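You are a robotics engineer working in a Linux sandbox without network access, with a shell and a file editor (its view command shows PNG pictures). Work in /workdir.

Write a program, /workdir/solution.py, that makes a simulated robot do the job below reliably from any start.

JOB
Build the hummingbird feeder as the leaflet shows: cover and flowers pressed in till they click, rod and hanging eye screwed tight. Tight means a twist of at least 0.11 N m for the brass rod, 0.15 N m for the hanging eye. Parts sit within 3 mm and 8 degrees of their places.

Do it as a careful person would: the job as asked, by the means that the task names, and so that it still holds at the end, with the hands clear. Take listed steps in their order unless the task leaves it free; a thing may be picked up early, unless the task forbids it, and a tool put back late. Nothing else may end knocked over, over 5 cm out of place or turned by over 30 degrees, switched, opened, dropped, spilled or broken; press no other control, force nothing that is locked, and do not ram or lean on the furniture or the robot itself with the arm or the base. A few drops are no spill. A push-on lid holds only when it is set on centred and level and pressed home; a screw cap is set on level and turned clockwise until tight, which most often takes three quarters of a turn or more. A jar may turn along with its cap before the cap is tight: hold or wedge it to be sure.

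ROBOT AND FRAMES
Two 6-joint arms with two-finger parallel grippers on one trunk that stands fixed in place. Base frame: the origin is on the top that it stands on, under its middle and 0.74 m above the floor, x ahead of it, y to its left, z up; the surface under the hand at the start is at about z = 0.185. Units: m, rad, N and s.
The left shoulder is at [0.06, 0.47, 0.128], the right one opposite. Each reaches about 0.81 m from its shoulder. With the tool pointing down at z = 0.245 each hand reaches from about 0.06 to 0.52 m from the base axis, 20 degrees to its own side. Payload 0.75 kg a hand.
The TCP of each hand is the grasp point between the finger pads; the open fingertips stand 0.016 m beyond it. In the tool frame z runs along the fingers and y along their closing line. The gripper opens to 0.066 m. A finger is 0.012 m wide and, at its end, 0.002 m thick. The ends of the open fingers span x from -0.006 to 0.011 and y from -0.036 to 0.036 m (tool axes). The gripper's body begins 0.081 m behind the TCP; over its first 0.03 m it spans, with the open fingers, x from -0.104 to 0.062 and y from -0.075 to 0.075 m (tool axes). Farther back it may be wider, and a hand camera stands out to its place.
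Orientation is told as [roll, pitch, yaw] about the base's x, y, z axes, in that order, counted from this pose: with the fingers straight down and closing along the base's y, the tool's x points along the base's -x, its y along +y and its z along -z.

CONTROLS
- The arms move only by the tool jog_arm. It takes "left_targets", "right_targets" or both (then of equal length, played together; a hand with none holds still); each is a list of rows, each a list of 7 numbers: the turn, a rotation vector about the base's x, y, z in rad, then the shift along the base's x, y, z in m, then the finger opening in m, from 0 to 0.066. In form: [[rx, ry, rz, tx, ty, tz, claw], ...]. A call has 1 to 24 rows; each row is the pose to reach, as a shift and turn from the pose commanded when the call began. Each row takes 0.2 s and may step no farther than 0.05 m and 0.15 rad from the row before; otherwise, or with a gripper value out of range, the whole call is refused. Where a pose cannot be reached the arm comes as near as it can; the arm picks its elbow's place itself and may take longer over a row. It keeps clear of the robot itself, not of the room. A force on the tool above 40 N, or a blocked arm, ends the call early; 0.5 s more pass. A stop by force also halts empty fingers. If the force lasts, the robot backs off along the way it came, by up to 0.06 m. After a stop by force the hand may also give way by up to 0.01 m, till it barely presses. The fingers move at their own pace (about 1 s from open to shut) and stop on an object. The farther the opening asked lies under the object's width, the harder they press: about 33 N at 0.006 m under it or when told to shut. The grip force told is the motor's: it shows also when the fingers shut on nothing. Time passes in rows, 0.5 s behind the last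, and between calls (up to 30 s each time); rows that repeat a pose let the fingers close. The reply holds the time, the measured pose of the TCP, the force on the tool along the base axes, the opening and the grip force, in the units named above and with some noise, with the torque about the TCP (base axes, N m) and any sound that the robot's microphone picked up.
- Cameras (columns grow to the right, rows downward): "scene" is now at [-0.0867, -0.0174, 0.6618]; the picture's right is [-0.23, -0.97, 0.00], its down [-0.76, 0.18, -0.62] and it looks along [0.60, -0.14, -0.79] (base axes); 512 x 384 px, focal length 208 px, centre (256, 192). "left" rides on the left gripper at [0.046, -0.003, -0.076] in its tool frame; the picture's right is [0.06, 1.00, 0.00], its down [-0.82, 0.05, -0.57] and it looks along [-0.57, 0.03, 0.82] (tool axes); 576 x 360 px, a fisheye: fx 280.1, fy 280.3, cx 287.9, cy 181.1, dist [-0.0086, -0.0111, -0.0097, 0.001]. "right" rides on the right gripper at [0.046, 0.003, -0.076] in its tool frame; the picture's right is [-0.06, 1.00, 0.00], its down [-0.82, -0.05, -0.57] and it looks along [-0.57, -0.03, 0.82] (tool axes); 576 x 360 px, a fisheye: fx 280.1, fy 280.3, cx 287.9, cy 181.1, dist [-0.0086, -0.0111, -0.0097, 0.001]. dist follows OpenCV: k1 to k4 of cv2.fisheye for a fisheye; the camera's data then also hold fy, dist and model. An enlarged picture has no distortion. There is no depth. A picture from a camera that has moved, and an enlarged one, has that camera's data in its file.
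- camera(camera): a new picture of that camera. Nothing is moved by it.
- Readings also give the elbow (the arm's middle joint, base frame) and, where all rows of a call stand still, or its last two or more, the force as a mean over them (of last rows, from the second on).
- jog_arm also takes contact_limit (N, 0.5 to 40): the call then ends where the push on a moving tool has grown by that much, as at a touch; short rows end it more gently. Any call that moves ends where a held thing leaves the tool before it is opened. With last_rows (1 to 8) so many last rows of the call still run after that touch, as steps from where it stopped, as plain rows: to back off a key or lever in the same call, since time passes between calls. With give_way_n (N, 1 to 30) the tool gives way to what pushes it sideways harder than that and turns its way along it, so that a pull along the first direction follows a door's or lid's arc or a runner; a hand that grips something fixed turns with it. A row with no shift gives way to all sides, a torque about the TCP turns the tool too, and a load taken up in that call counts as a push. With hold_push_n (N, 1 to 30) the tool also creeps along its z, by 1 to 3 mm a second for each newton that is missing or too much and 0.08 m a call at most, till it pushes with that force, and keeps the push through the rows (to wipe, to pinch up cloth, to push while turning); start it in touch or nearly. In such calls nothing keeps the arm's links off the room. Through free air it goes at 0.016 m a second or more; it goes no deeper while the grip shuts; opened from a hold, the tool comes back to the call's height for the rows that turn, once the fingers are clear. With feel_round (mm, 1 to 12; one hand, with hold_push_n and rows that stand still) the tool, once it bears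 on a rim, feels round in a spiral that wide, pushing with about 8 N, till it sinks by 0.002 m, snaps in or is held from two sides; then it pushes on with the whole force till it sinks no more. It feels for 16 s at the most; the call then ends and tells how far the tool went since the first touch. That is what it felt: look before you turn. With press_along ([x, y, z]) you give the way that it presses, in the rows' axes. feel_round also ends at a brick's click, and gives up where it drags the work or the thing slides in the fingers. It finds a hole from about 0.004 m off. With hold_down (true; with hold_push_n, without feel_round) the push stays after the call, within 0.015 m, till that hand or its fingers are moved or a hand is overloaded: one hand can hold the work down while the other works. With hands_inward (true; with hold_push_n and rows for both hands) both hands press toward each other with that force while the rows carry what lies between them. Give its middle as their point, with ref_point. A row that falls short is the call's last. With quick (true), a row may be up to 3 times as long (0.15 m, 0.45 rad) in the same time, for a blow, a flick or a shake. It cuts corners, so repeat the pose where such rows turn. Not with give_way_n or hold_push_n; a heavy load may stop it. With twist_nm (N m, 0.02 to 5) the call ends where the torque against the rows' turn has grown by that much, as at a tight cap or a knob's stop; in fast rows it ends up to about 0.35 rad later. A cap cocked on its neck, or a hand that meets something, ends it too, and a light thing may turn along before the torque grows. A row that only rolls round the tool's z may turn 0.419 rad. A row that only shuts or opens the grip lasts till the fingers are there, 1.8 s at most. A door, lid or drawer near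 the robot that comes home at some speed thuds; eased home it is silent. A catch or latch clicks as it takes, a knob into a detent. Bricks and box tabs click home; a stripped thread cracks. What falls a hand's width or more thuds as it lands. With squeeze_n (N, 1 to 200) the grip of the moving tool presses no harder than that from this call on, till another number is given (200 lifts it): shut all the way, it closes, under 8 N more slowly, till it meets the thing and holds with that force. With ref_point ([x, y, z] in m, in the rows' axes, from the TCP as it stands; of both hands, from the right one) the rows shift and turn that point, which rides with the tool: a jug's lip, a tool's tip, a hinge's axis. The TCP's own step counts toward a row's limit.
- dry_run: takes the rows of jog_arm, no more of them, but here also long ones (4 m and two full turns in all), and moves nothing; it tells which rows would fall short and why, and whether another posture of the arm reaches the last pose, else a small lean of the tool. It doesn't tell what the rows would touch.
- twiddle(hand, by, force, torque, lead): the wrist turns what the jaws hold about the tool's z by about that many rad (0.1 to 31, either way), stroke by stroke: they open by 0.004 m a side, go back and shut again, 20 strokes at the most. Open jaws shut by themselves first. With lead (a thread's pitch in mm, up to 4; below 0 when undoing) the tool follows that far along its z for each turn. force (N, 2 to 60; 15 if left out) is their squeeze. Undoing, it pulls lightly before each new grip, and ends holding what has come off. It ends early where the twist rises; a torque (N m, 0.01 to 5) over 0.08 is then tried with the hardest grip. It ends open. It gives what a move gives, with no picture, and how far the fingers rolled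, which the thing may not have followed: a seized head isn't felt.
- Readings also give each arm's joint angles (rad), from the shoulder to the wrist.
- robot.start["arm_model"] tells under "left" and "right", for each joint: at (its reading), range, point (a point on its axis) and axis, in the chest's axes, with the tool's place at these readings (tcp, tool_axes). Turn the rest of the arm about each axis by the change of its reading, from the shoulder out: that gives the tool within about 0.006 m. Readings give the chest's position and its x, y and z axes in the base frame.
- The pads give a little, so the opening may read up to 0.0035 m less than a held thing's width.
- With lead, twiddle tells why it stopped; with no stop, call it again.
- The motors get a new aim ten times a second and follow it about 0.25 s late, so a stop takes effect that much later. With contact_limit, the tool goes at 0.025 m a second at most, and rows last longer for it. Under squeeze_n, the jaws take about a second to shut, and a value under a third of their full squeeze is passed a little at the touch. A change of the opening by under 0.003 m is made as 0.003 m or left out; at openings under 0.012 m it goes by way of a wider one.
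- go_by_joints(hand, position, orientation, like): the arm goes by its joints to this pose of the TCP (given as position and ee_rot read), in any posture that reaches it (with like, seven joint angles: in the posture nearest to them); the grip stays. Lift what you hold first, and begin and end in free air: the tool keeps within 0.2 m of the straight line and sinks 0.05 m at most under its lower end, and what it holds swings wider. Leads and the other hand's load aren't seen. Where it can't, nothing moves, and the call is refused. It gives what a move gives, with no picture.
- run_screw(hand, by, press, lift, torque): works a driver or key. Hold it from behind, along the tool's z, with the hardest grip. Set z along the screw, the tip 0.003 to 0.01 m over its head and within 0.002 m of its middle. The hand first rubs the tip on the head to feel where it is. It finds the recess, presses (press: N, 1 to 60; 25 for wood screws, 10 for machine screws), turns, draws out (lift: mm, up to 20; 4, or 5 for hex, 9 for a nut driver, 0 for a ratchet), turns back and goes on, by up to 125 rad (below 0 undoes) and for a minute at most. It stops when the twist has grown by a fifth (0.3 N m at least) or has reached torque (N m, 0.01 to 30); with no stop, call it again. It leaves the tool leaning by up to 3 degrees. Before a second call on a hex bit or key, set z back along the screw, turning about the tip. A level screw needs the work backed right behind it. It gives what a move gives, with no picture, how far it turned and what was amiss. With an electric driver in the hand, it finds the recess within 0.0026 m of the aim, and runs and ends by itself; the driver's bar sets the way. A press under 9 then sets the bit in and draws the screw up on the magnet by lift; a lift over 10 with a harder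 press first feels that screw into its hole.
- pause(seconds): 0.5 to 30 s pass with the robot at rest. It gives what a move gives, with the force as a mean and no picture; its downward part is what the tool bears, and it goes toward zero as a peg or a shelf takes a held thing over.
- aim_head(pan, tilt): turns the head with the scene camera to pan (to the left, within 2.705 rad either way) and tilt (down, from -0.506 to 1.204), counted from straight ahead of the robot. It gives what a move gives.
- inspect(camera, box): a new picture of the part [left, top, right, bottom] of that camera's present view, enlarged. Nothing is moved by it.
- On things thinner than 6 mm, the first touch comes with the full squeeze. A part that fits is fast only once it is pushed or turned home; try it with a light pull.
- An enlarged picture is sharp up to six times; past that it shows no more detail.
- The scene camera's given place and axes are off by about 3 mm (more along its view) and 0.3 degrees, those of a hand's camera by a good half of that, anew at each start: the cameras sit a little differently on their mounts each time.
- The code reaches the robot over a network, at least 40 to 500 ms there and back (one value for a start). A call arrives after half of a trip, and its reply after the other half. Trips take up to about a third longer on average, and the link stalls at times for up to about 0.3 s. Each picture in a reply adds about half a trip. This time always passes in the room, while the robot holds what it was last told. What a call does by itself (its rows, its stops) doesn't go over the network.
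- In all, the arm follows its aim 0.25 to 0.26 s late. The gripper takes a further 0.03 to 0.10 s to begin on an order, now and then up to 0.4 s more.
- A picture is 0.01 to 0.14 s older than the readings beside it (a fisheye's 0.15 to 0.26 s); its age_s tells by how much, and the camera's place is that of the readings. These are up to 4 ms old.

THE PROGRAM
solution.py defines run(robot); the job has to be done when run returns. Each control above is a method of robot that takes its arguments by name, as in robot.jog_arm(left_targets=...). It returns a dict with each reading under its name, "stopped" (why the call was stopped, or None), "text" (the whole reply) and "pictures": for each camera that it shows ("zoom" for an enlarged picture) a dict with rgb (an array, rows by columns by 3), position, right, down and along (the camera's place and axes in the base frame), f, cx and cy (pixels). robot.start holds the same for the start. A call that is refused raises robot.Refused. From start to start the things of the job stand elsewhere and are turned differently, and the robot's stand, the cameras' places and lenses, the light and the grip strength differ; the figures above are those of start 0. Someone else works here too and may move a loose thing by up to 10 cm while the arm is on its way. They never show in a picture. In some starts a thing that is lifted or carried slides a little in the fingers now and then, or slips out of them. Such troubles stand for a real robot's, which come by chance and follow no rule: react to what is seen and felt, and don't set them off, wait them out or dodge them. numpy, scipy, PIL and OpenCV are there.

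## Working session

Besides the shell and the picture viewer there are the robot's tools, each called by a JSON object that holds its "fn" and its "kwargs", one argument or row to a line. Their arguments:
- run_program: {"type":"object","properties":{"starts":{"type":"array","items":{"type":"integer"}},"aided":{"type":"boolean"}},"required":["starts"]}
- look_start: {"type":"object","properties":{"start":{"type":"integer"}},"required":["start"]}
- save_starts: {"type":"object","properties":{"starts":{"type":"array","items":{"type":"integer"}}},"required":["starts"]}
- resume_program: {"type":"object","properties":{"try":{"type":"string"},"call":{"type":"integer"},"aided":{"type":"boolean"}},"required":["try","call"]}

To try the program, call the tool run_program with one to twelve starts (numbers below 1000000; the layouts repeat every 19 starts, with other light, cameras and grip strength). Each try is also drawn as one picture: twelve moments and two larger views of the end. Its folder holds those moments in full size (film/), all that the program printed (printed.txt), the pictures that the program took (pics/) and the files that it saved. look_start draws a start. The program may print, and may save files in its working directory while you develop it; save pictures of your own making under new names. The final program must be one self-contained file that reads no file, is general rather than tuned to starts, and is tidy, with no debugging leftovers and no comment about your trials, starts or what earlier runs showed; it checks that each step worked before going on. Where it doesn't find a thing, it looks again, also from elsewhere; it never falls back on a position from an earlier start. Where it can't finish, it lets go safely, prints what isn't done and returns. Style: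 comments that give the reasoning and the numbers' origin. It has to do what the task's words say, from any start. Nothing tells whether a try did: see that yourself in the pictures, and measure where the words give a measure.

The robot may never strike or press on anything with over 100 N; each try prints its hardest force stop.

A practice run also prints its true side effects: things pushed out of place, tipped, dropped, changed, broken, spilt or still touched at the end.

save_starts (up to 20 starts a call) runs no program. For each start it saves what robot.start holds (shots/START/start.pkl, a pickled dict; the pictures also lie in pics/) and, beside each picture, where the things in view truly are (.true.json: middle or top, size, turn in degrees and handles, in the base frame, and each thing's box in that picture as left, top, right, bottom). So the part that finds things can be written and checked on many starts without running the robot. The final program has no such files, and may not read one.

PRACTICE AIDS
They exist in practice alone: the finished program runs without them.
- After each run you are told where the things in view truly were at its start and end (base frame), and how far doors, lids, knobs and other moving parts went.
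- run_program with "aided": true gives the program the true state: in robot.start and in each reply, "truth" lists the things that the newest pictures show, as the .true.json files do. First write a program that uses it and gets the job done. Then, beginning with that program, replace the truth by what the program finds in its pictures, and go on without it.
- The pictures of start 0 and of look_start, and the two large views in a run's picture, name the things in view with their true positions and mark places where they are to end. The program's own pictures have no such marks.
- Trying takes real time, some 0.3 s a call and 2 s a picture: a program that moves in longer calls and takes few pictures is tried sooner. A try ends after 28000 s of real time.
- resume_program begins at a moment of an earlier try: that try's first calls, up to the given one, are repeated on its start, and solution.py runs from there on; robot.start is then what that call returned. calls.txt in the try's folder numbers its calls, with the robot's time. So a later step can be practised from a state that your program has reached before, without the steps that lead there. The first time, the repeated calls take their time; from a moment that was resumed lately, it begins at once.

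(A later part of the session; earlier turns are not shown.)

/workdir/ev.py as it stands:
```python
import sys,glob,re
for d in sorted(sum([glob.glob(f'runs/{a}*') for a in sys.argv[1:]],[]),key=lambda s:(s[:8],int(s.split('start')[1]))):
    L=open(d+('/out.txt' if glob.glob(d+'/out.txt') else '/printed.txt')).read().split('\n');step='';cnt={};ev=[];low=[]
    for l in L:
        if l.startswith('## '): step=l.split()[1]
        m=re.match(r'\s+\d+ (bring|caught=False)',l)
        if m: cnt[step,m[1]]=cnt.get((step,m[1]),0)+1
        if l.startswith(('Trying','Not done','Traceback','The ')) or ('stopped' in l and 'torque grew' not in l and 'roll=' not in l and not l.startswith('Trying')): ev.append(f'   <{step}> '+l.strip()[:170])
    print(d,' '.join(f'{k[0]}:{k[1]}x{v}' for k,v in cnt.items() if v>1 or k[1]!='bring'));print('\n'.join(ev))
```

{"fn": "run_program", "kwargs": {
  "starts": [34,24,25,39,40,41,42,43],
  "aided": true
}}

```text
start 34: the program ran to its end; ended at 1200 s after 671 calls; force stops 0; side effects: none; picture: runs/046_start34/film.png
truly, at the start (base frame, m): nectar basin middle [0.518, -0.047, 0.033], turned -76.0 degrees; perch ring middle [0.425, -0.317, 0.02], turned 99.0 degrees; ant moat cup middle [0.579, -0.232, 0.018], turned 99.0 degrees; feeder cover middle [0.433, 0.203, 0.02], turned 93.0 degrees; flower port middle [0.624, 0.39, 0.012], turned -9.0 degrees; brass rod middle [0.593, -0.302, 0.057], turned 99.0 degrees; hanging eye middle [0.602, -0.362, 0.029], turned 99.0 degrees; feeder leaflet middle [0.18, -0.01, 0.133], turned 90.0 degrees; perch tray middle [0.474, -0.309, 0.007], turned 99.0 degrees
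truly, at the end (base frame, m): nectar basin middle [0.387, -0.32, 0.038], turned -146.0 degrees; perch ring middle [0.386, -0.32, 0.026], turned 45.0 degrees; ant moat cup middle [0.388, -0.32, 0.146], turned 89.0 degrees; feeder cover middle [0.387, -0.32, 0.048], turned 11.0 degrees; flower port middle [0.396, -0.367, 0.049], turned 42.0 degrees; flower port middle [0.424, -0.288, 0.049], turned -40.0 degrees; flower port middle [0.342, -0.304, 0.049], turned 168.0 degrees; brass rod middle [0.387, -0.32, 0.115], turned 69.0 degrees; hanging eye middle [0.387, -0.32, 0.183], turned 16.0 degrees; perch tray middle [0.471, -0.309, 0.007], turned 99.0 degrees; breakfast plate middle [0.255, -0.78, 0.196], turned 180.0 degrees; flower tray middle [0.473, 0.205, 0.009], turned 93.0 degrees
Trying to press on the cover: the fingers didn't shut on the cover.
Trying to screw the rod tight: the cover isn't where it should be.
The feeder is built.

start 24: the program ran to its end; ended at 940 s after 579 calls; force stops 0; side effects: none; picture: runs/046_start24/film.png
truly, at the start (base frame, m): nectar basin middle [0.489, -0.014, 0.033], turned 44.0 degrees; perch ring middle [0.427, -0.27, 0.02], turned 86.0 degrees; ant moat cup middle [0.596, -0.222, 0.018], turned 86.0 degrees; feeder cover middle [0.425, 0.24, 0.02], turned 90.0 degrees; flower port middle [0.585, 0.181, 0.019], turned 90.0 degrees; flower port middle [0.585, 0.241, 0.019], turned 90.0 degrees; flower port middle [0.517, 0.389, 0.012], turned 97.0 degrees; brass rod middle [0.593, -0.294, 0.057], turned 86.0 degrees; hanging eye middle [0.589, -0.354, 0.029], turned 86.0 degrees; breakfast plate middle [0.255, -0.78, 0.196], turned 180.0 degrees; blender speed dial middle [0.102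, -0.8, 0.27], turned to 0.0 degrees (shut 0.0, open 120.0); feeder leaflet middle [0.18, -0.01, 0.133], turned 90.0 degrees; flower tray middle [0.465, 0.24, 0.009], turned 90.0 degrees; blender middle [0.01, -0.8, 0.26], turned 90.0 degrees; berry bowl middle [0.295, -0.985, 0.208], turned 180.0 degrees
truly, at the end (base frame, m): nectar basin middle [0.42, -0.273, 0.038], turned 27.0 degrees; perch ring middle [0.42, -0.273, 0.026], turned 85.0 degrees; ant moat cup middle [0.421, -0.273, 0.146], turned 85.0 degrees; feeder cover middle [0.42, -0.273, 0.048], turned 60.0 degrees; flower port middle [0.462, -0.296, 0.049], turned 19.0 degrees; flower port middle [0.42, -0.225, 0.049], turned 19.0 degrees; flower port middle [0.379, -0.297, 0.049], turned -17.0 degrees; brass rod middle [0.42, -0.273, 0.115], turned 97.0 degrees; hanging eye middle [0.42, -0.273, 0.183], turned 16.0 degrees; breakfast plate middle [0.255, -0.78, 0.196], turned 180.0 degrees; perch tray middle [0.476, -0.274, 0.007], turned 86.0 degrees; flower tray middle [0.464, 0.241, 0.009], turned 90.0 degrees
truly, parts that move: blender speed dial turns from 0 (shut) to 120 (open) degrees: 0 at the start, 0 to 0 on the way, 0 at the end
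The feeder is built.

start 25: the program ran to its end; ended at 948 s after 609 calls; force stops 0; side effects: none; picture: runs/046_start25/film.png
truly, at the start (base frame, m): nectar basin middle [0.532, -0.008, 0.033], turned 102.0 degrees; perch ring middle [0.415, -0.245, 0.02], turned 90.0 degrees; ant moat cup middle [0.58, -0.186, 0.018], turned 90.0 degrees; feeder cover middle [0.422, 0.24, 0.02], turned 91.0 degrees; flower port middle [0.583, 0.184, 0.019], turned 91.0 degrees; flower port middle [0.582, 0.244, 0.019], turned 91.0 degrees; flower port middle [0.574, 0.34, 0.017], turned 48.0 degrees; brass rod middle [0.583, -0.258, 0.057], turned 90.0 degrees; hanging eye middle [0.582, -0.318, 0.029], turned 90.0 degrees; feeder leaflet middle [0.18, -0.01, 0.133], turned 90.0 degrees; flower tray middle [0.462, 0.241, 0.009], turned 91.0 degrees; perch tray middle [0.465, -0.245, 0.007], turned 90.0 degrees
truly, at the end (base frame, m): nectar basin middle [0.409, -0.245, 0.038], turned 77.0 degrees; perch ring middle [0.41, -0.246, 0.026], turned 70.0 degrees; ant moat cup middle [0.409, -0.245, 0.146], turned 96.0 degrees; feeder cover middle [0.409, -0.245, 0.048], turned 56.0 degrees; flower port middle [0.449, -0.272, 0.049], turned 15.0 degrees; flower port middle [0.412, -0.198, 0.049], turned -10.0 degrees; flower port middle [0.366, -0.267, 0.049], turned -23.0 degrees; brass rod middle [0.409, -0.245, 0.115], turned 86.0 degrees; hanging eye middle [0.409, -0.246, 0.183], turned 36.0 degrees; breakfast plate middle [0.255, -0.78, 0.196], turned 180.0 degrees; perch tray middle [0.464, -0.245, 0.007], turned 89.0 degrees; flower tray middle [0.462, 0.241, 0.009], turned 92.0 degrees
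The feeder is built.

start 39: the program ran to its end; ended at 924 s after 556 calls; force stops 0; side effects: none; picture: runs/046_start39/film.png
truly, at the start (base frame, m): nectar basin middle [0.478, 0.047, 0.033], turned 71.0 degrees; perch ring middle [0.408, -0.211, 0.02], turned 91.0 degrees; ant moat cup middle [0.573, -0.149, 0.018], turned 91.0 degrees; feeder cover middle [0.427, 0.292, 0.02], turned 86.0 degrees; flower port middle [0.582, 0.222, 0.019], turned 86.0 degrees; flower port middle [0.586, 0.282, 0.019], turned 86.0 degrees; flower port middle [0.493, 0.394, 0.017], turned -99.0 degrees; brass rod middle [0.577, -0.221, 0.057], turned 91.0 degrees; hanging eye middle [0.577, -0.281, 0.029], turned 91.0 degrees; breakfast plate middle [0.253, -0.729, 0.196], turned -178.0 degrees; flower tray middle [0.466, 0.29, 0.009], turned 86.0 degrees; feeder leaflet middle [0.18, 0.04, 0.133], turned 90.0 degrees; berry bowl middle [0.295, -0.935, 0.208], turned 180.0 degrees
truly, at the end (base frame, m): nectar basin middle [0.408, -0.217, 0.038], turned 35.0 degrees; perch ring middle [0.408, -0.216, 0.026], turned 60.0 degrees; ant moat cup middle [0.407, -0.217, 0.146], turned 93.0 degrees; feeder cover middle [0.408, -0.217, 0.048], turned 72.0 degrees; flower port middle [0.453, -0.232, 0.049], turned 32.0 degrees; flower port middle [0.398, -0.17, 0.049], turned 11.0 degrees; flower port middle [0.372, -0.249, 0.049], turned 173.0 degrees; brass rod middle [0.408, -0.217, 0.115], turned 80.0 degrees; hanging eye middle [0.408, -0.217, 0.183], turned 30.0 degrees; breakfast plate middle [0.253, -0.729, 0.196], turned -178.0 degrees; flower tray middle [0.466, 0.29, 0.009], turned 86.0 degrees; perch tray middle [0.459, -0.211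, 0.007], turned 91.0 degrees
The feeder is built.

start 40: the simulator could not run this start; take another

start 41: the simulator could not run this start; take another

start 42: the program ran to its end; ended at 1058 s after 604 calls; force stops 0; side effects: none; picture: runs/046_start42/film.png
truly, at the start (base frame, m): nectar basin middle [0.172, 0.009, 0.033], turned -4.0 degrees; perch ring middle [0.018, -0.215, 0.02], turned 91.0 degrees; ant moat cup middle [0.182, -0.151, 0.018], turned 91.0 degrees; feeder cover middle [0.027, 0.245, 0.02], turned 91.0 degrees; flower port middle [0.188, 0.188, 0.019], turned 91.0 degrees; flower port middle [0.187, 0.248, 0.019], turned 91.0 degrees; flower port middle [0.214, 0.341, 0.017], turned 87.0 degrees; brass rod middle [0.187, -0.223, 0.057], turned 91.0 degrees; hanging eye middle [0.188, -0.283, 0.029], turned 91.0 degrees; perch tray middle [0.068, -0.213, 0.007], turned 91.0 degrees; flower tray middle [0.067, 0.245, 0.009], turned 91.0 degrees
truly, at the end (base frame, m): nectar basin middle [0.017, -0.219, 0.038], turned 50.0 degrees; perch ring middle [0.017, -0.22, 0.026], turned 128.0 degrees; ant moat cup middle [0.017, -0.22, 0.146], turned 108.0 degrees; feeder cover middle [0.017, -0.219, 0.048], turned 131.0 degrees; flower port middle [0.053, -0.188, 0.049], turned 142.0 degrees; flower port middle [-0.028, -0.204, 0.049], turned 132.0 degrees; flower port middle [0.026, -0.267, 0.049], turned 121.0 degrees; brass rod middle [0.017, -0.219, 0.115], turned 131.0 degrees; hanging eye middle [0.017, -0.219, 0.183], turned 71.0 degrees; flower tray middle [0.067, 0.246, 0.009], turned 91.0 degrees; perch tray middle [0.069, -0.214, 0.007], turned 91.0 degrees
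The feeder is built.

start 43: the program ran to its end; ended at 974 s after 593 calls; force stops 0; side effects: none; picture: runs/046_start43/film.png
truly, at the start (base frame, m): nectar basin middle [0.489, -0.014, 0.033], turned 44.0 degrees; perch ring middle [0.427, -0.27, 0.02], turned 86.0 degrees; ant moat cup middle [0.596, -0.222, 0.018], turned 86.0 degrees; feeder cover middle [0.425, 0.24, 0.02], turned 90.0 degrees; flower port middle [0.585, 0.181, 0.019], turned 90.0 degrees; flower port middle [0.585, 0.241, 0.019], turned 90.0 degrees; flower port middle [0.517, 0.389, 0.012], turned 97.0 degrees; brass rod middle [0.593, -0.294, 0.057], turned 86.0 degrees; hanging eye middle [0.589, -0.354, 0.029], turned 86.0 degrees; feeder leaflet middle [0.18, -0.01, 0.133], turned 90.0 degrees; flower tray middle [0.465, 0.24, 0.009], turned 90.0 degrees; perch tray middle [0.477, -0.273, 0.007], turned 86.0 degrees
truly, at the end (base frame, m): nectar basin middle [0.422, -0.264, 0.038], turned 24.0 degrees; perch ring middle [0.421, -0.263, 0.026], turned 78.0 degrees; ant moat cup middle [0.422, -0.263, 0.146], turned 84.0 degrees; feeder cover middle [0.422, -0.264, 0.048], turned 58.0 degrees; flower port middle [0.462, -0.289, 0.049], turned 27.0 degrees; flower port middle [0.423, -0.216, 0.049], turned -1.0 degrees; flower port middle [0.379, -0.286, 0.049], turned 27.0 degrees; brass rod middle [0.422, -0.264, 0.115], turned 94.0 degrees; hanging eye middle [0.422, -0.264, 0.183], turned 14.0 degrees; breakfast plate middle [0.255, -0.78, 0.196], turned 180.0 degrees; perch tray middle [0.477, -0.273, 0.007], turned 86.0 degrees; flower tray middle [0.464, 0.241, 0.009], turned 90.0 degrees
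Trying to press on the cover: the cover isn't where it should be.
The feeder is built.
```

```bash
cd /workdir && python3 ev.py 046 && for s in 34 24 25 39 42 43; do echo == $s; grep -E "press" runs/046_start$s/out.txt | cut -c1-200; done
```

```text
runs/046_start24 
   <11> The feeder is built.
runs/046_start25 9:bringx2
   <11> The feeder is built.
runs/046_start34 
   <3> Trying to press on the cover: the fingers didn't shut on the cover.
   <8> Trying to screw the rod tight: the cover isn't where it should be.
   <11> The feeder is built.
runs/046_start39 
   <11> The feeder is built.
runs/046_start42 3:bringx5 10:bringx5 10:caught=Falsex4
   <11> The feeder is built.
runs/046_start43 
   <3> Trying to press on the cover: the cover isn't where it should be.
   <11> The feeder is built.
== 34
## 3 press on the cover call 73 t 129.8
Trying to press on the cover: the fingers didn't shut on the cover.
## 3 press on the cover call 102 t 171.9
   142 press l tilt20 [401.2 -37.3  66. ] [ 13.8 -14.2] F [-7. 13. 20.] Tz 0.0 roll -0.244 w 31.8 | 406 -43 28 y91.0 t0 | 406 -43 -0 y-66.0 t0
## 4 press in a flower call 145 t 240.1
   217 press l tilt16 [475.1 218.1  77.7] [15.3 -3.2] F [ 5. -2. 24.] Tz 0.07 roll -0.484 w 0.0 | 434 203 4 y-46.0 t0
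## 5 press in a flower call 219 t 341.0
   262 press l tilt13 [394.9 232.8  77.7] [11.6 -5.7] F [-1.  0. 18.] Tz 0.06 roll -0.128 w 0.0 | 434 203 4 y-46.0 t0
## 6 press in a flower call 264 t 403.8
   295 press l tilt6 [427.1 155.8  77. ] [-1.  -6.3] F [ 9. -7. 26.] Tz -0.05 roll 0.435 w 0.0 | 435 203 4 y-46.0 t0
== 24
## 3 press on the cover call 75 t 120.7
   110 press l tilt6 [390.6  11.9  62.4] [ 4.4 -4.2] F [ 4. -5. 22.] Tz -0.03 roll -0.172 w 32.5 | 396 13 28 y90.0 t0 | 396 13 -0 y56.0 t0
## 4 press in a flower call 113 t 170.8
   151 press l tilt15 [439.   10.9  73.1] [11.4 -9. ] F [-6.  7. 16.] Tz 0.0 roll -0.218 w 0.0 | 395 15 -0 y57.0 t0
## 5 press in a flower call 153 t 221.2
   183 press l tilt6 [369.2  50.8  72.7] [ 4.7 -3.3] F [-7.  9. 15.] Tz 0.0 roll -0.267 w 0.0 | 395 15 0 y57.0 t0
## 6 press in a flower call 185 t 264.3
   222 press l tilt14 [366.  -31.   73.7] [  1.3 -13.5] F [ 3. -5. 25.] Tz -0.09 roll 0.412 w 0.0 | 395 15 -0 y57.0 t0
== 25
## 3 press on the cover call 73 t 116.9
   112 press l tilt6 [390.5  14.4  62.2] [ 4.4 -4.2] F [ 8. -9. 19.] Tz -0.01 roll -0.164 w 32.6 | 392 12 28 y92.0 t0 | 392 12 0 y113.0 t0
## 4 press in a flower call 115 t 168.0
   155 press l tilt13 [441.2  15.6  74.4] [10.8 -7.7] F [-9.  8. 15.] Tz -0.01 roll -0.220 w 0.0 | 393 12 0 y113.0 t0
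## 5 press in a flower call 157 t 216.9
   204 press l tilt6 [370.4  53.   73.2] [ 2.1 -5.2] F [-5.  5. 18.] Tz -0.02 roll 0.301 w 0.0 | 393 12 -0 y113.0 t0
## 6 press in a flower call 206 t 276.6
   244 press l tilt13 [370.7 -29.   74.1] [  3.2 -12.8] F [-4.  4. 18.] Tz -0.03 roll 0.402 w 0.0 | 393 12 0 y113.0 t0
== 39
## 3 press on the cover call 74 t 120.4
   109 press l tilt1 [391.3  55.1  57.9] [-0.7  0.9] F [ 3. -5. 24.] Tz 0.05 roll -0.289 w 32.0 | 395 57 28 y100.0 t0 | 395 57 -0 y63.0 t0
## 4 press in a flower call 112 t 170.6
   149 press l tilt5 [439.5  64.1  67.9] [ 4.5 -2.2] F [ 8. -8. 20.] Tz 0.07 roll -0.331 w 0.0 | 394 58 0 y63.0 t0
## 5 press in a flower call 151 t 220.3
   188 press l tilt4 [360.8  92.   67.3] [-1.9  3. ] F [-3.  3. 24.] Tz 0.08 roll -0.045 w 0.0 | 394 57 0 y63.0 t0
## 6 press in a flower call 190 t 271.0
   227 press l tilt5 [375.5  10.2  67.3] [ 1.9 -4.6] F [-9. 14. 15.] Tz -0.01 roll 0.234 w 0.0 | 394 57 0 y63.0 t0
== 42
## 3 press on the cover call 54 t 108.6
   140 press l tilt3 [171.    5.8  63.3] [ 1.1 -2.4] F [-1.  3. 22.] Tz 0.02 roll 0.186 w 33.1 | 174 9 28 y77.0 t0 | 174 9 -0 y-4.0 t0
## 4 press in a flower call 143 t 230.6
   176 press l tilt3 [219.6  -6.   71.4] [-1.6  2.3] F [ 1. -7. 22.] Tz 0.0 roll -0.164 w 0.0 | 174 9 0 y-4.0 t0
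## 5 press in a flower call 178 t 276.0
   209 press l tilt3 [160.6  50.9  72.5] [-0.9  2.5] F [ 0.  0. 18.] Tz 0.03 roll -0.059 w 0.0 | 175 9 0 y-4.0 t0
## 6 press in a flower call 211 t 320.6
   240 press l tilt2 [139.4 -29.8  71.8] [0.3 2. ] F [-2. 15. 14.] Tz 0.03 roll 0.012 w 0.0 | 175 8 0 y-4.0 t0
== 43
## 3 press on the cover call 80 t 127.4
Trying to press on the cover: the cover isn't where it should be.
## 3 press on the cover call 103 t 159.0
   144 press l tilt6 [388.7  10.3  62.1] [ 4.  -3.9] F [-12.  16.  15.] Tz -0.02 roll -0.169 w 32.6 | 395 11 28 y90.0 t0 | 395 11 0 y56.0 t0
## 4 press in a flower call 147 t 221.2
   179 press l tilt13 [439.9   9.2  72.9] [10.8 -7. ] F [-4.  4. 17.] Tz 0.02 roll -0.399 w 0.0 | 396 12 0 y56.0 t0
## 5 press in a flower call 181 t 266.5
   229 press l tilt6 [368.7  47.5  72.9] [ 1.4 -5.9] F [ 2. -4. 19.] Tz -0.02 roll 0.123 w 0.0 | 396 11 0 y56.0 t0
## 6 press in a flower call 231 t 329.1
   265 press l tilt14 [368.6 -35.1  73.7] [11.7 -7.2] F [-3.  4. 19.] Tz 0.01 roll -0.583 w 0.0 | 396 10 0 y57.0 t0
```

```bash
cd /workdir && cat src/debug.py; cat lg.py; cat sh.py; cat tq.py; cat rp.py
```

```text
import pickle, os, sys, time, base64
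np.set_printoptions(linewidth=200, suppress=True, precision=1)
NAMES = {'nectar basin': BASIN, 'perch ring': RING, 'ant moat cup': MOAT, 'feeder cover': COVER, 'flower port': FLOWER, 'brass rod': ROD, 'hanging eye': EYE}
HALF = {'nectar basin': 32.5, 'perch ring': 15, 'ant moat cup': 13, 'feeder cover': 15, 'flower port': 11.5, 'brass rod': 51.5, 'hanging eye': 24}
SHAPES = {s.name: s for s in [*NAMES.values(), LEAFLET]}
Shape.__reduce__ = lambda self: (shape_named, (self.name,))
def shape_named(name): return SHAPES[name]


class Spy:
    def __init__(self, robot):
        self.r, self.start, self.Refused, self.n, self.truth, self.log = robot, robot.start, robot.Refused, 0, [], []
    def __getattr__(self, name):
        def call(**k):
            self.n += 1
            r = getattr(self.r, name)(**k)
            if 'truth' in r: self.truth = r['truth']
            self.log.append((self.n, name, k, {a: b for a, b in r.items() if a not in ('pictures',)}))
            extra = [l for l in r['text'].split('\n') if not l.startswith(('t:', 'left_', 'right_', 'chest', 'head pan', 'left joints', 'right joints', 'taken'))]
            extra = [l for l in extra if not l.startswith('stop')]
            if (extra and not r['pictures']) or r['stopped']: print(f'   [{self.n}] {name}', (r['stopped'] or '')[:80], extra or '')
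            return r
        return call
    def tell(self, *names):
        for t in self.truth:
            if t['name'] in NAMES and (not names or NAMES[t['name']] in names):
                print('   true', t['name'], (np.array(t['centre']) * 1000 - [0, 0, HALF[t['name']]]), 'yaw', t.get('yaw'), 'tilt', t.get('tilt'))


SPY = None
def draw(sight, others=(), tag=''):
    pic = sight.picture; im = pic.rgb[..., ::-1].copy()
    p, u, n = pic.outline(sight.shape, sight.local, screens_in(pic, others)); ok = pic.holds(u); u, n = u[ok], n[ok]
    if len(u):
        for a, b in zip(u, pic.edge_offsets(u, n, 2)): cv2.circle(im, tuple((a * 16).astype(int)), 18, (0, 255, 0) if abs(b) < 1 else (255, 0, 0), -1, cv2.LINE_AA, 4)
    im = np.ascontiguousarray(im[::-1, ::-1] if pic.arm else im)
    cv2.putText(im, f'{SPY.n} {sight.match:.2f} {sight.shown:.2f}', (5, 25), 0, 0.8, (255, 255, 255), 2)
    cv2.imwrite(f'fit_{SPY.n:03d}_{sight.shape.name.split()[-1]}{tag}.jpg', im)

_locate = locate
def locate(shape, picture, guesses, reach, doubt, *a, **k):
    s = _locate(shape, picture, guesses, reach, doubt, *a, **k); guess = guesses[0]
    if SPY and sys._getframe(1).f_code.co_name != 'scan':
        draw(s, a[0] if a else ()); sh, v = difference(guess, s.pose)
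        print(f' [{SPY.n}] {sys._getframe(1).f_code.co_name} {shape.name} by {picture.arm.side if picture.arm else "head"} m{s.match:.2f} s{s.shown:.2f} at', s.pose[:3, 3], 'moved', sh, np.degrees(v))
        SPY.log.append((SPY.n, 'sight', shape.name, dict(jpg=cv2.imencode('.png', picture.rgb)[1], focal=picture.focal, centre=picture.centre, given=picture.given, camera=picture.pose, guess=guess, guesses=guesses, members=[(m.name, l) for m, l in getattr(shape, 'members', [])], pose=s.pose, reach=reach, doubt=doubt, side=picture.arm and picture.arm.side, screens=[(b.faces, m) for b, m in picture.screens], others=[(o.name, p) for o, p in (a[0] if a else ())], match=s.match)))
    return s


def flat(o, seen):
    """State without classes, for a later resume."""
    if isinstance(o, Shape): return ('shape', o.name)
    if isinstance(o, Spy): return ('robot',)
    if isinstance(o, (Part, Arm, Bench)):
        if id(o) in seen: return ('ref', id(o))
        seen.add(id(o))
        return ('obj', id(o), type(o).__name__, {k: flat(v, seen) for k, v in vars(o).items()})
    if isinstance(o, (list, tuple)): return ('list', [flat(v, seen) for v in o])
    if isinstance(o, dict) and any(isinstance(k, (Part, Shape)) for k in o): return ('dict', [(flat(k, seen), flat(v, seen)) for k, v in o.items()])
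    return ('raw', o)
def unflat(f, made):
    if f[0] == 'shape': return SHAPES[f[1]]
    if f[0] == 'robot': return SPY
    if f[0] == 'ref': return made[f[1]]
    if f[0] == 'obj':
        o = made[f[1]] = object.__new__(globals()[f[2]])
        if f[2] == 'Part': o.base = None
        for k, v in f[3].items(): setattr(o, k, unflat(v, made))
        if f[2] == 'Arm' and hasattr(o, 'sag'): o.command, o.bias = o.command + o.sag, np.zeros(6); del o.sag
        return o
    if f[0] == 'list': return [unflat(v, made) for v in f[1]]
    if f[0] == 'dict': return {unflat(k, made): unflat(v, made) for k, v in f[1]}
    return f[1]
def small(start):
    return {'pictures': {k: {a: (np.zeros(np.shape(b), np.uint8) if a == 'rgb' else b) for a, b in v.items()} for k, v in start['pictures'].items()}}
def checkpoint(job, tag):
    import zlib
    head = job.head; job.head = small({'pictures': {'s': head}})['pictures']['s']
    open(f'state_{tag}.bin', 'wb').write(zlib.compress(pickle.dumps((SPY.n, small(SPY.start), flat(job, set())))))
    job.head = head
    print(f'== {tag} at call {SPY.n}')
def restore(robot):
    import zlib
    global SPY
    SPY = Spy(robot)
    if not STATE: return None
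    SPY.n, SPY.start, f = pickle.loads(zlib.decompress(base64.b64decode(STATE)))
    return unflat(f, {})
_print = print
def print(*a, **k):
    if not isinstance(SPY, Spy): return _print(*a, **k)
    with open('out.txt', 'a') as f: _print(*a, **k, file=f)
    if str(a[0]).startswith(('Trying', 'Not done', 'The ', 'Traceback')): _print(*a, **k)
def run(robot):
    try:
        test(restore(robot))
    except KeyboardInterrupt as e:
        print(e)
    finally:
        pickle.dump(SPY.log, open('log.pkl', 'wb'))
def tr(shape):
    for t in SPY.truth:
        if NAMES.get(t['name']) is shape: return ' '.join('%.0f' % v for v in np.array(t['centre']) * 1000 - [0, 0, HALF[t['name']]]) + ' y%s t%s' % (t.get('yaw'), t.get('tilt'))
def state(a, tag='', *shapes):
    print('  ', SPY.n, tag, a.tool[:3, 3], np.degrees(a.tool[:2, 2]), 'F', a.force.round(), 'Tz', round(a.torque[2], 2), 'roll %.3f' % a.joints[5], 'w', round(a.width, 1), *('| %s' % tr(s) for s in shapes))
"""lg.py run first last side names"""
import pickle,numpy as np,sys,glob
from scipy.spatial.transform import Rotation as R
np.set_printoptions(linewidth=200,suppress=True,precision=1)
side=sys.argv[4]
for e in pickle.load(open(glob.glob(f'runs/{sys.argv[1]}*/log.pkl')[0],'rb')):
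    if e[1]=='jog_arm' and int(sys.argv[2])<=e[0]<=int(sys.argv[3]):
        r=e[3];T=[t for t in r.get('truth',[]) if any(n in t['name'] for n in sys.argv[5:])]
        rows=e[2].get(side+'_targets')
        if not rows: continue
        print(e[0],len(rows),np.array(rows[-1][3:6])*1000,'->',np.array(r[side+'_position'])*1000,np.degrees(r[side+'_ee_rot']),'F',np.array(r[side+'_contact_force']).round(),'Tz',r[side+'_ft_torque'][2],'w%.1f'%(1000*r[side+'_gripper_width']),*['| %d %d %d y%s t%s'%(*np.array(t['centre'])*1000,t['yaw'],t.get('tilt')) for t in T],'STOP' if r['stopped'] else '')
"""sh.py run pattern... : contact sheet of fit pictures"""
import sys,glob,cv2,numpy as np
run=glob.glob(f'runs/{sys.argv[1]}*')[0];size=int(sys.argv[2]);fs=[]
for p in sys.argv[3:] or ['']:
    fs+=sorted(glob.glob(f'{run}/fit_{p}*.jpg')) or sorted(glob.glob(f'{run}/pics/{p}*.png')) or sorted(glob.glob(f'{run}/film/{p}*'))
ims=[cv2.imread(f) for f in fs];ims=[cv2.copyMakeBorder(i,0,max(0,i.shape[1]-i.shape[0]),0,0,0) for i in ims];ims=[cv2.resize(i,(size,size),interpolation=cv2.INTER_AREA) for i in ims]
n=min(len(ims),1800//size);ims+=[0*ims[0]]*(-len(ims)%n)
cv2.imwrite('tmp/a.png',np.vstack([np.hstack(ims[i:i+n]) for i in range(0,len(ims),n)]))
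import pickle,glob,sys,re,numpy as np
for f in sorted(sum([glob.glob(f'runs/{a}*/log.pkl') for a in sys.argv[1:]],[])):
    out=[];prev=None
    for e in pickle.load(open(f,'rb')):
        if e[1]!='jog_arm' or 'right_targets' not in e[2]: continue
        r=e[3]
        if 'twist_nm' in e[2] and r['stopped']:
            m=re.search(r'grew by ([\d.]+)',r['stopped'])
            out.append('[%d lim%.2f Tz %.2f>%.2f d%.2f F%.0f %s]'%(e[0],e[2]['twist_nm'],prev['right_ft_torque'][2],r['right_ft_torque'][2],abs(r['right_joint angles'][6]-prev['right_joint angles'][6]),r['right_contact_force'][2],m and m[1]));last=r['stopped']
        prev=r
    print(f.split('/')[1],' '.join(out))
print(last)
"""replay helpers: job from a checkpoint, pictures from a run"""
from dev import *
import json,zlib,solution as S
def load(run,i):
    n,start,f=pickle.loads(zlib.decompress(open(f'runs/{run}/state_{i}.bin','rb').read()))
    class R: pass
    S.SPY=R();S.SPY.start=start;job=S.unflat(f,{});S.SPY=None
    return job
def calls(run):
    return {e[0]:e for e in pickle.load(open(f'runs/{run}/log.pkl','rb')) if e[1]!='sight'}
def picture(job,run,f,side):
    d=json.load(open(f[:-4]+'.json'));d['rgb']=cv2.imread(f)[...,::-1].copy()
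    arm=job.arms[side=='right'] if side!='scene' else None;p=Picture(d,arm,[])
    if arm: p.screens=[(b,arm.mount) for b in gripper_blocks(66,1.5)[:2]]
    return p
```

```bash
cd /workdir && echo 42; sed -n '/^## 3 /,/^## 4 /p' runs/046_start42/out.txt | cut -c1-190; sed -n '/^## 10 /,/^## 11 /p' runs/046_start42/out.txt | cut -c1-190
```

```text
42
## 3 press on the cover call 54 t 108.6
 [59] sight_of basin by left m0.88 s0.63 at [171.1   6.8   3.4] moved [ 3.  -4.   1.2] [0. 0. 0.]
 [60] sight_of basin by left m0.93 s0.78 at [171.1   6.8   3. ] moved [-0.  -0.  -0.4] [ 0.1  0.1 -0. ]
 [61] sight_of perch ring by head m0.80 s0.50 at [173.4  10.3   9.7] moved [ 2.2  3.6 -0. ] [ 0.  -0.   0.1]
 [64] sight_of cover by left m0.93 s0.95 at [ 25.7 241.1   9.7] moved [-0.2 -0.1 -0.3] [-0.   0.  -0.1]
 [67] sight_of cover by left m0.93 s0.80 at [ 24.4 240.9   9.3] moved [-1.2 -0.3 -0.4] [-0.1 -0.  -0. ]
   69 aim l tilt0 [ 24.3 240.5  42.3] [-0.  -0.1] F [-2. -3.  7.] Tz 0.04 roll -0.449 w 49.9 | 172 9 0 y-4.0 t0
 [72] sight_of cover by left m0.99 s0.48 at [ 25.1 241.3  37.9] moved [-1.3 -0.1 -0.3] [-0.3  0.1  0. ]
   72 grasp l tilt0 [ 26.2 241.   71.2] [0.2 0. ] F [ -1.   0. -12.] Tz 0.01 roll -0.449 w 33.1 | 27 245 34 y91.0 t0
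 [75] sight_of cover by left m0.99 s0.46 at [171.5   5.9  74.3] moved [-0.  0.  0.] [-0.  0.  0.]
 [76] sight_of perch ring by head m0.80 s0.45 at [173.2  10.    9.7] moved [ 2.   3.3 -0. ] [-0.   0.  -0.1]
   78 aim l tilt2 [172.5   4.9 108.1] [ 1.2 -2. ] F [ 1. -2. -0.] Tz 0.01 roll 0.178 w 33.1 | 175 7 72 y77.0 t2 | 172 9 0 y-4.0 t0
   79 bring l tilt1 [172.2   6.   85.1] [0.7 0.6] F [-1.  5.  6.] Tz -0.02 roll 0.177 w 33.1 | 175 9 49 y77.0 t1 | 172 9 0 y-4.0 t0
 [82] sight_of cover by left m0.96 s0.47 at [173.    4.8  51.9] moved [-0.5  1.3  0.5] [2.6 1.3 0.3]
 [86] sight_of cover by left m0.97 s0.45 at [172.6   3.8  74.7] moved [-0.  0.  0.] [-0. -0. -0.]
 [87] sight_of perch ring by head m0.78 s0.44 at [173.2   9.8   9.7] moved [ 2.1  3.1 -0. ] [ 0.  -0.   0.1]
   92 aim l tilt5 [172.4   6.  107.7] [ 2.5 -4.2] F [ 0.  6. -4.] Tz 0.0 roll 0.178 w 33.1 | 176 8 72 y77.0 t2 | 172 9 0 y-4.0 t0
   93 bring l tilt2 [172.3   7.3  84.9] [ 1.8 -1.6] F [0. 3. 5.] Tz 0.0 roll 0.179 w 33.1 | 175 11 49 y77.0 t1 | 172 9 0 y-4.0 t0
 [96] sight_of cover by left m0.99 s0.46 at [173.1   4.5  51.8] moved [-0.2  0.6  0.3] [1.2 0.4 0.2]
 [100] sight_of cover by left m0.98 s0.44 at [172.7   4.5  74.8] moved [-0.   0.1 -0. ] [ 0. -0.  0.]
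 [101] sight_of perch ring by head m0.78 s0.42 at [173.3   9.7   9.7] moved [ 2.1  3.  -0. ] [ 0.  -0.   0.1]
   105 aim l tilt7 [172.2   4.2 107.7] [ 2.8 -6.2] F [ 0.  1. -2.] Tz -0.03 roll 0.177 w 33.1 | 176 6 72 y77.0 t3 | 172 8 0 y-4.0 t0
   106 bring l tilt4 [171.9   6.2  84.5] [ 2.2 -3.3] F [-2. 11.  2.] Tz -0.02 roll 0.179 w 33.1 | 175 9 49 y77.0 t1 | 172 8 0 y-4.0 t0
 [109] sight_of cover by left m0.98 s0.46 at [173.    6.3  52.1] moved [0. 0. 0.] [-0.  -0.1 -0. ]
 [113] sight_of cover by left m0.97 s0.44 at [172.9   4.   75.1] moved [-0.  0.  0.] [-0.  -0.1 -0. ]
 [114] sight_of perch ring by head m0.81 s0.43 at [173.4   9.4   9.7] moved [ 2.2  2.7 -0. ] [ 0.  -0.   0.2]
   114 aim l tilt6 [173.2   4.7 107.7] [ 2.5 -5.6] F [  5. -22.  -0.] Tz -0.07 roll 0.181 w 33.1 | 175 7 72 y77.0 t2 | 172 8 0 y-4.0 t0
   115 bring l tilt3 [172.1   5.8  84.9] [ 1.7 -3. ] F [-1.  3.  4.] Tz 0.04 roll 0.179 w 33.1 | 175 9 50 y77.0 t1 | 172 8 0 y-4.0 t0
 [118] sight_of cover by left m0.97 s0.46 at [172.8   6.2  51.9] moved [0.  0.  0.1] [-0.  -0.1 -0. ]
 [122] sight_of cover by left m0.96 s0.44 at [172.6   4.3  75.4] moved [-0.  0.  0.] [-0.  -0.1 -0. ]
 [123] sight_of perch ring by head m0.80 s0.43 at [173.4   9.3   9.7] moved [ 2.2  2.6 -0. ] [ 0.  -0.   0.2]
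   128 aim l tilt6 [171.    4.9 108.4] [ 2.  -6.1] F [-0.  0. -2.] Tz 0.0 roll 0.184 w 33.1 | 174 7 73 y77.0 t3 | 172 8 0 y-4.0 t0
   129 bring l tilt4 [171.3   6.   84.4] [ 1.5 -3.4] F [-1.  5.  2.] Tz -0.02 roll 0.184 w 33.1 | 174 9 49 y77.0 t0 | 172 8 0 y-4.0 t0
 [133] sight_of cover by left m0.98 s0.47 at [171.8   6.   33.1] moved [ 0.1 -0.4  0. ] [-1.  -0.3 -0.1]
   133 insert l tilt3 [172.8   5.5  65.7] [ 1.3 -2.7] F [ 1. -1.  5.] Tz 0.02 roll 0.187 w 33.1 | 174 9 30 y77.0 t0 | 174 9 0 y-4.0 t0
   [140] jog_arm  ['heard: snap']
   140 press l tilt3 [171.    5.8  63.3] [ 1.1 -2.4] F [-1.  3. 22.] Tz 0.02 roll 0.186 w 33.1 | 174 9 28 y77.0 t0 | 174 9 -0 y-4.0 t0
== 3 at call 143
## 4 press in a flower call 143 t 230.6
## 10 set the eye on call 428 t 733.0
 [431] sight_of hanging eye by right m0.77 s1.00 at [ 184.3 -282.6    9. ] moved [-5.1 -1.2  4.2] [ 0.1  0.1 -0.2]
 [434] sight_of hanging eye by right m0.77 s1.00 at [ 184.6 -282.9    9.6] moved [ 0.4 -0.3  0.6] [ 0.5 -0.1 -0.5]
   438 aim r tilt1 [ 185.4 -282.1   34.2] [0.6 0.3] F [ 0. -1.  0.] Tz -0.06 roll -0.572 w 37.8 | 18 -216 6 y51.0 t0
   440 aim r tilt0 [ 184.3 -282.5   33. ] [0.3 0.1] F [-2. -2. -1.] Tz 0.05 roll -0.574 w 37.8 | 18 -216 6 y51.0 t0
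 [443] sight_of hanging eye by right m0.85 s0.83 at [ 184.2 -283.    38.6] moved [-0.7 -0.5 -1.1] [ 1.  -0.4 -0.4]
   443 grasp r tilt0 [ 184.5 -282.    63.2] [ 0.4 -0.3] F [  0.   2. -12.] Tz -0.02 roll -0.569 w 20.7 | 187 -283 34 y91.0 t0
 [446] sight_of hanging eye by right m0.72 s0.82 at [  13.4 -220.5  190.2] moved [-0.2 -0.7  0.6] [-0.6  0.5 -6. ]
 [446] sight_of hanging eye by right m0.75 s0.83 at [  13.5 -220.7  190.2] moved [-0.1 -0.9  0.6] [-0.9  0.4 -6.1]
 [446] sight_of cover by right m0.85 s0.85 at [  13.7 -216.8   37.2] moved [-0.4 -0.8 -0.1] [-0.  0. -0.]
   448 aim r tilt3 [  14.9 -220.7  214.8] [-0.5  3.4] F [-0.  1. -0.] Tz 0.03 roll -0.014 w 20.7 | 18 -220 185 y96.0 t3 | 18 -216 6 y51.0 t0
   449 bring r tilt1 [  14.  -213.7  195.2] [ 0.3 -1. ] F [  1. -11.   8.] Tz -0.02 roll -0.017 w 20.3 | 17 -213 165 y93.0 t6 | 18 -216 4 y51.0 t0
   451 twist r tilt1 [  15.1 -212.1  194.7] [-0.4 -1.3] F [ 0. 12.  8.] Tz 0.02 roll 0.471 w 20.3 | 19 -211 165 y63.0 t11 | 18 -216 6 y51.0 t0
 [453] sight_of cover by right m0.77 s0.80 at [  13.4 -216.2   37.5] moved [-0.3  0.6 -4.8] [ 0.1 -0.1 -0.1]
   453 caught=False r tilt1 [  15.3 -214.1  205.1] [-0.8  0.8] F [-1.  5. -6.] Tz 0.0 roll 0.471 w 20.3 | 20 -213 175 y63.0 t9 | 18 -216 6 y51.0 t0
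 [455] sight_of hanging eye by right m0.57 s0.82 at [  14.5 -221.7  190.9] moved [ 0.2 -1.8  1.5] [-6.3 -0.5 -3. ]
 [455] sight_of hanging eye by right m0.71 s0.81 at [  14.7 -221.3  188.6] moved [ 0.4 -1.3 -0.7] [-9.2 -1.7 -3.2]
 [455] sight_of cover by right m0.85 s0.83 at [  13.6 -216.6   37.4] moved [-0.1  0.2  0.2] [ 0.  0. -0.]
 [457] sight_of hanging eye by right m0.69 s0.81 at [  13.6 -220.3  190.3] moved [-0.1 -0.1  0.3] [0.5 0.2 0.3]
 [457] sight_of hanging eye by right m0.68 s0.81 at [  13.6 -220.3  190.3] moved [-0.1 -0.1  0.3] [0.5 0.2 0.3]
 [457] sight_of cover by right m0.81 s0.74 at [  13.1 -217.2   37.2] moved [-0.5 -0.6 -0.2] [-0.1  0.2 -0. ]
   459 aim r tilt13 [  15.  -224.5  214.3] [-2.7 12.4] F [-2.  2.  2.] Tz -0.01 roll -0.005 w 20.3 | 17 -222 185 y91.0 t3 | 18 -216 6 y51.0 t0
   460 bring r tilt8 [  13.6 -218.2  195.5] [-2.2  8. ] F [  0. -14.   4.] Tz -0.06 roll -0.007 w 20.3 | 16 -216 166 y91.0 t1 | 18 -216 4 y51.0 t0
   462 twist r tilt8 [  12.1 -216.3  195.4] [1.3 8.3] F [ 2. -6. -2.] Tz 0.09 roll 0.557 w 20.3 | 17 -214 166 y62.0 t3 | 18 -216 6 y51.0 t0
 [464] sight_of cover by right m0.81 s0.79 at [  12.6 -216.2   36.8] moved [-0.5  1.  -5.8] [0.1 0.1 0.1]
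   464 caught=False r tilt11 [  12.  -218.6  206.3] [ 0.6 10.5] F [-4.  8.  1.] Tz -0.02 roll 0.556 w 20.3 | 17 -217 177 y62.0 t3 | 18 -216 6 y51.0 t0
 [466] sight_of hanging eye by right m0.65 s0.81 at [  12.9 -220.1  190.1] moved [-0.  -0.4  0.4] [-0.4  0.1  0. ]
 [466] sight_of hanging eye by right m0.66 s0.81 at [  12.9 -220.1  190. ] moved [-0.1 -0.4  0.3] [-0.8  0.1 -0. ]
 [466] sight_of cover by right m0.80 s0.74 at [  13.2 -216.9   37.1] moved [ 0.1  0.4 -0.1] [-0.1  0.2 -0. ]
   469 aim r tilt13 [  14.9 -222.2  214.4] [-2.5 13.1] F [ 0. -1. -1.] Tz -0.06 roll 0.001 w 20.3 | 17 -219 185 y90.0 t2 | 18 -216 6 y51.0 t0
   470 bring r tilt9 [  14.  -216.3  195.2] [-1.7  8.9] F [ -0. -10.   8.] Tz -0.03 roll 0.001 w 20.3 | 16 -214 166 y90.0 t2 | 18 -216 4 y51.0 t0
   472 twist r tilt9 [  13.4 -214.6  195.2] [2.4 8.8] F [ 3. -7. -4.] Tz 0.08 roll 0.572 w 20.3 | 18 -212 166 y62.0 t2 | 18 -216 6 y51.0 t0
 [474] sight_of cover by right m0.84 s0.75 at [  12.4 -215.7   37.3] moved [-0.8  1.2 -4.8] [0.1 0.1 0.1]
   474 caught=False r tilt11 [  13.8 -216.3  206. ] [ 1.7 10.8] F [-2.  7. -2.] Tz -0.03 roll 0.567 w 20.3 | 19 -215 176 y62.0 t2 | 18 -216 6 y51.0 t0
 [476] sight_of hanging eye by right m0.65 s0.81 at [  13.4 -220.5  189.3] moved [-0.1 -0.3 -0.1] [-1.9  0.1 -0.9]
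 [476] sight_of hanging eye by right m0.64 s0.81 at [  13.4 -220.5  189.4] moved [-0.  -0.3  0. ] [-1.7  0.1 -0.9]
 [476] sight_of cover by right m0.81 s0.73 at [  13.1 -216.7   36.9] moved [-0.2  0.2 -0.2] [-0.   0.3 -0. ]
 [478] sight_of hanging eye by right m0.63 s0.82 at [  12.7 -220.2  189.5] moved [-0.   0.2 -0.1] [0.5 0.1 0.1]
 [478] sight_of hanging eye by right m0.63 s0.81 at [  12.7 -220.1  189.5] moved [-0.   0.2 -0.2] [0.5 0.1 0.2]
 [478] sight_of cover by right m0.82 s0.73 at [  13.1 -217.    37. ] moved [ 0.  -0.3  0.2] [-0.1  0.3  0. ]
   483 aim r tilt15 [  13.7 -224.3  214.2] [-2.7 14.6] F [-0.  1. -1.] Tz -0.06 roll -0.002 w 20.3 | 16 -221 185 y91.0 t4 | 18 -216 6 y51.0 t0
   484 bring r tilt11 [  12.1 -218.2  195.2] [-2.1 10.4] F [  1. -15.   6.] Tz -0.01 roll -0.004 w 20.3 | 14 -215 166 y91.0 t1 | 18 -216 4 y51.0 t0
   486 twist r tilt11 [  10.9 -216.9  195.2] [ 2.9 10.5] F [ 4. -6. -4.] Tz 0.06 roll 0.594 w 20.3 | 15 -214 166 y63.0 t1 | 18 -215 6 y51.0 t0
 [488] sight_of cover by right m0.81 s0.74 at [  12.4 -215.8   37.1] moved [-0.6  1.2 -5.4] [0.1 0.2 0.1]
   488 caught=False r tilt13 [  10.7 -219.4  206.4] [ 2.1 12.6] F [-4.  7. -1.] Tz -0.09 roll 0.593 w 20.3 | 15 -217 177 y63.0 t3 | 18 -215 6 y51.0 t0
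 [490] sight_of hanging eye by right m0.63 s0.80 at [  13.1 -220.   190.3] moved [-0.   0.3 -0.2] [ 0.4  0.1 -0.3]
 [490] sight_of hanging eye by right m0.63 s0.80 at [  13.1 -220.1  190.3] moved [-0.   0.2 -0.2] [ 0.4  0.1 -0.3]
 [490] sight_of cover by right m0.80 s0.73 at [  13.2 -216.6   36.9] moved [ 0.1  0.5 -0.1] [-0.   0.3  0.1]
   492 aim r tilt15 [  16.1 -223.8  214.5] [-2.4 14.8] F [-2. -1. -0.] Tz -0.04 roll -0.007 w 20.3 | 18 -221 185 y91.0 t4 | 18 -215 6 y51.0 t0
   493 bring r tilt10 [  15.3 -216.9  192.4] [-1.6  9.9] F [  4. -10.   2.] Tz 0.01 roll -0.010 w 20.3 | 18 -215 163 y91.0 t0 | 18 -215 6 y51.0 t0
   495 twist r tilt10 [  13.5 -217.4  192.1] [3.2 9.4] F [ 3. -8. -4.] Tz 0.1 roll 0.585 w 20.3 | 18 -215 163 y62.0 t0 | 18 -215 6 y51.0 t0
 [497] sight_of cover by right m0.75 s0.76 at [  10.6 -212.6   45.5] moved [-2.6  4.   4.3] [ 1.9  1.  -0.3]
   498 caught=True r tilt10 [  11.9 -218.1  192.2] [2.5 9.3] F [  1. -10.   0.] Tz -0.02 roll 0.580 w 20.3 | 16 -216 163 y62.0 t0 | 15 -216 6 y51.0 t0
== 10 at call 499
## 11 screw the eye tight call 499 t 853.1
```

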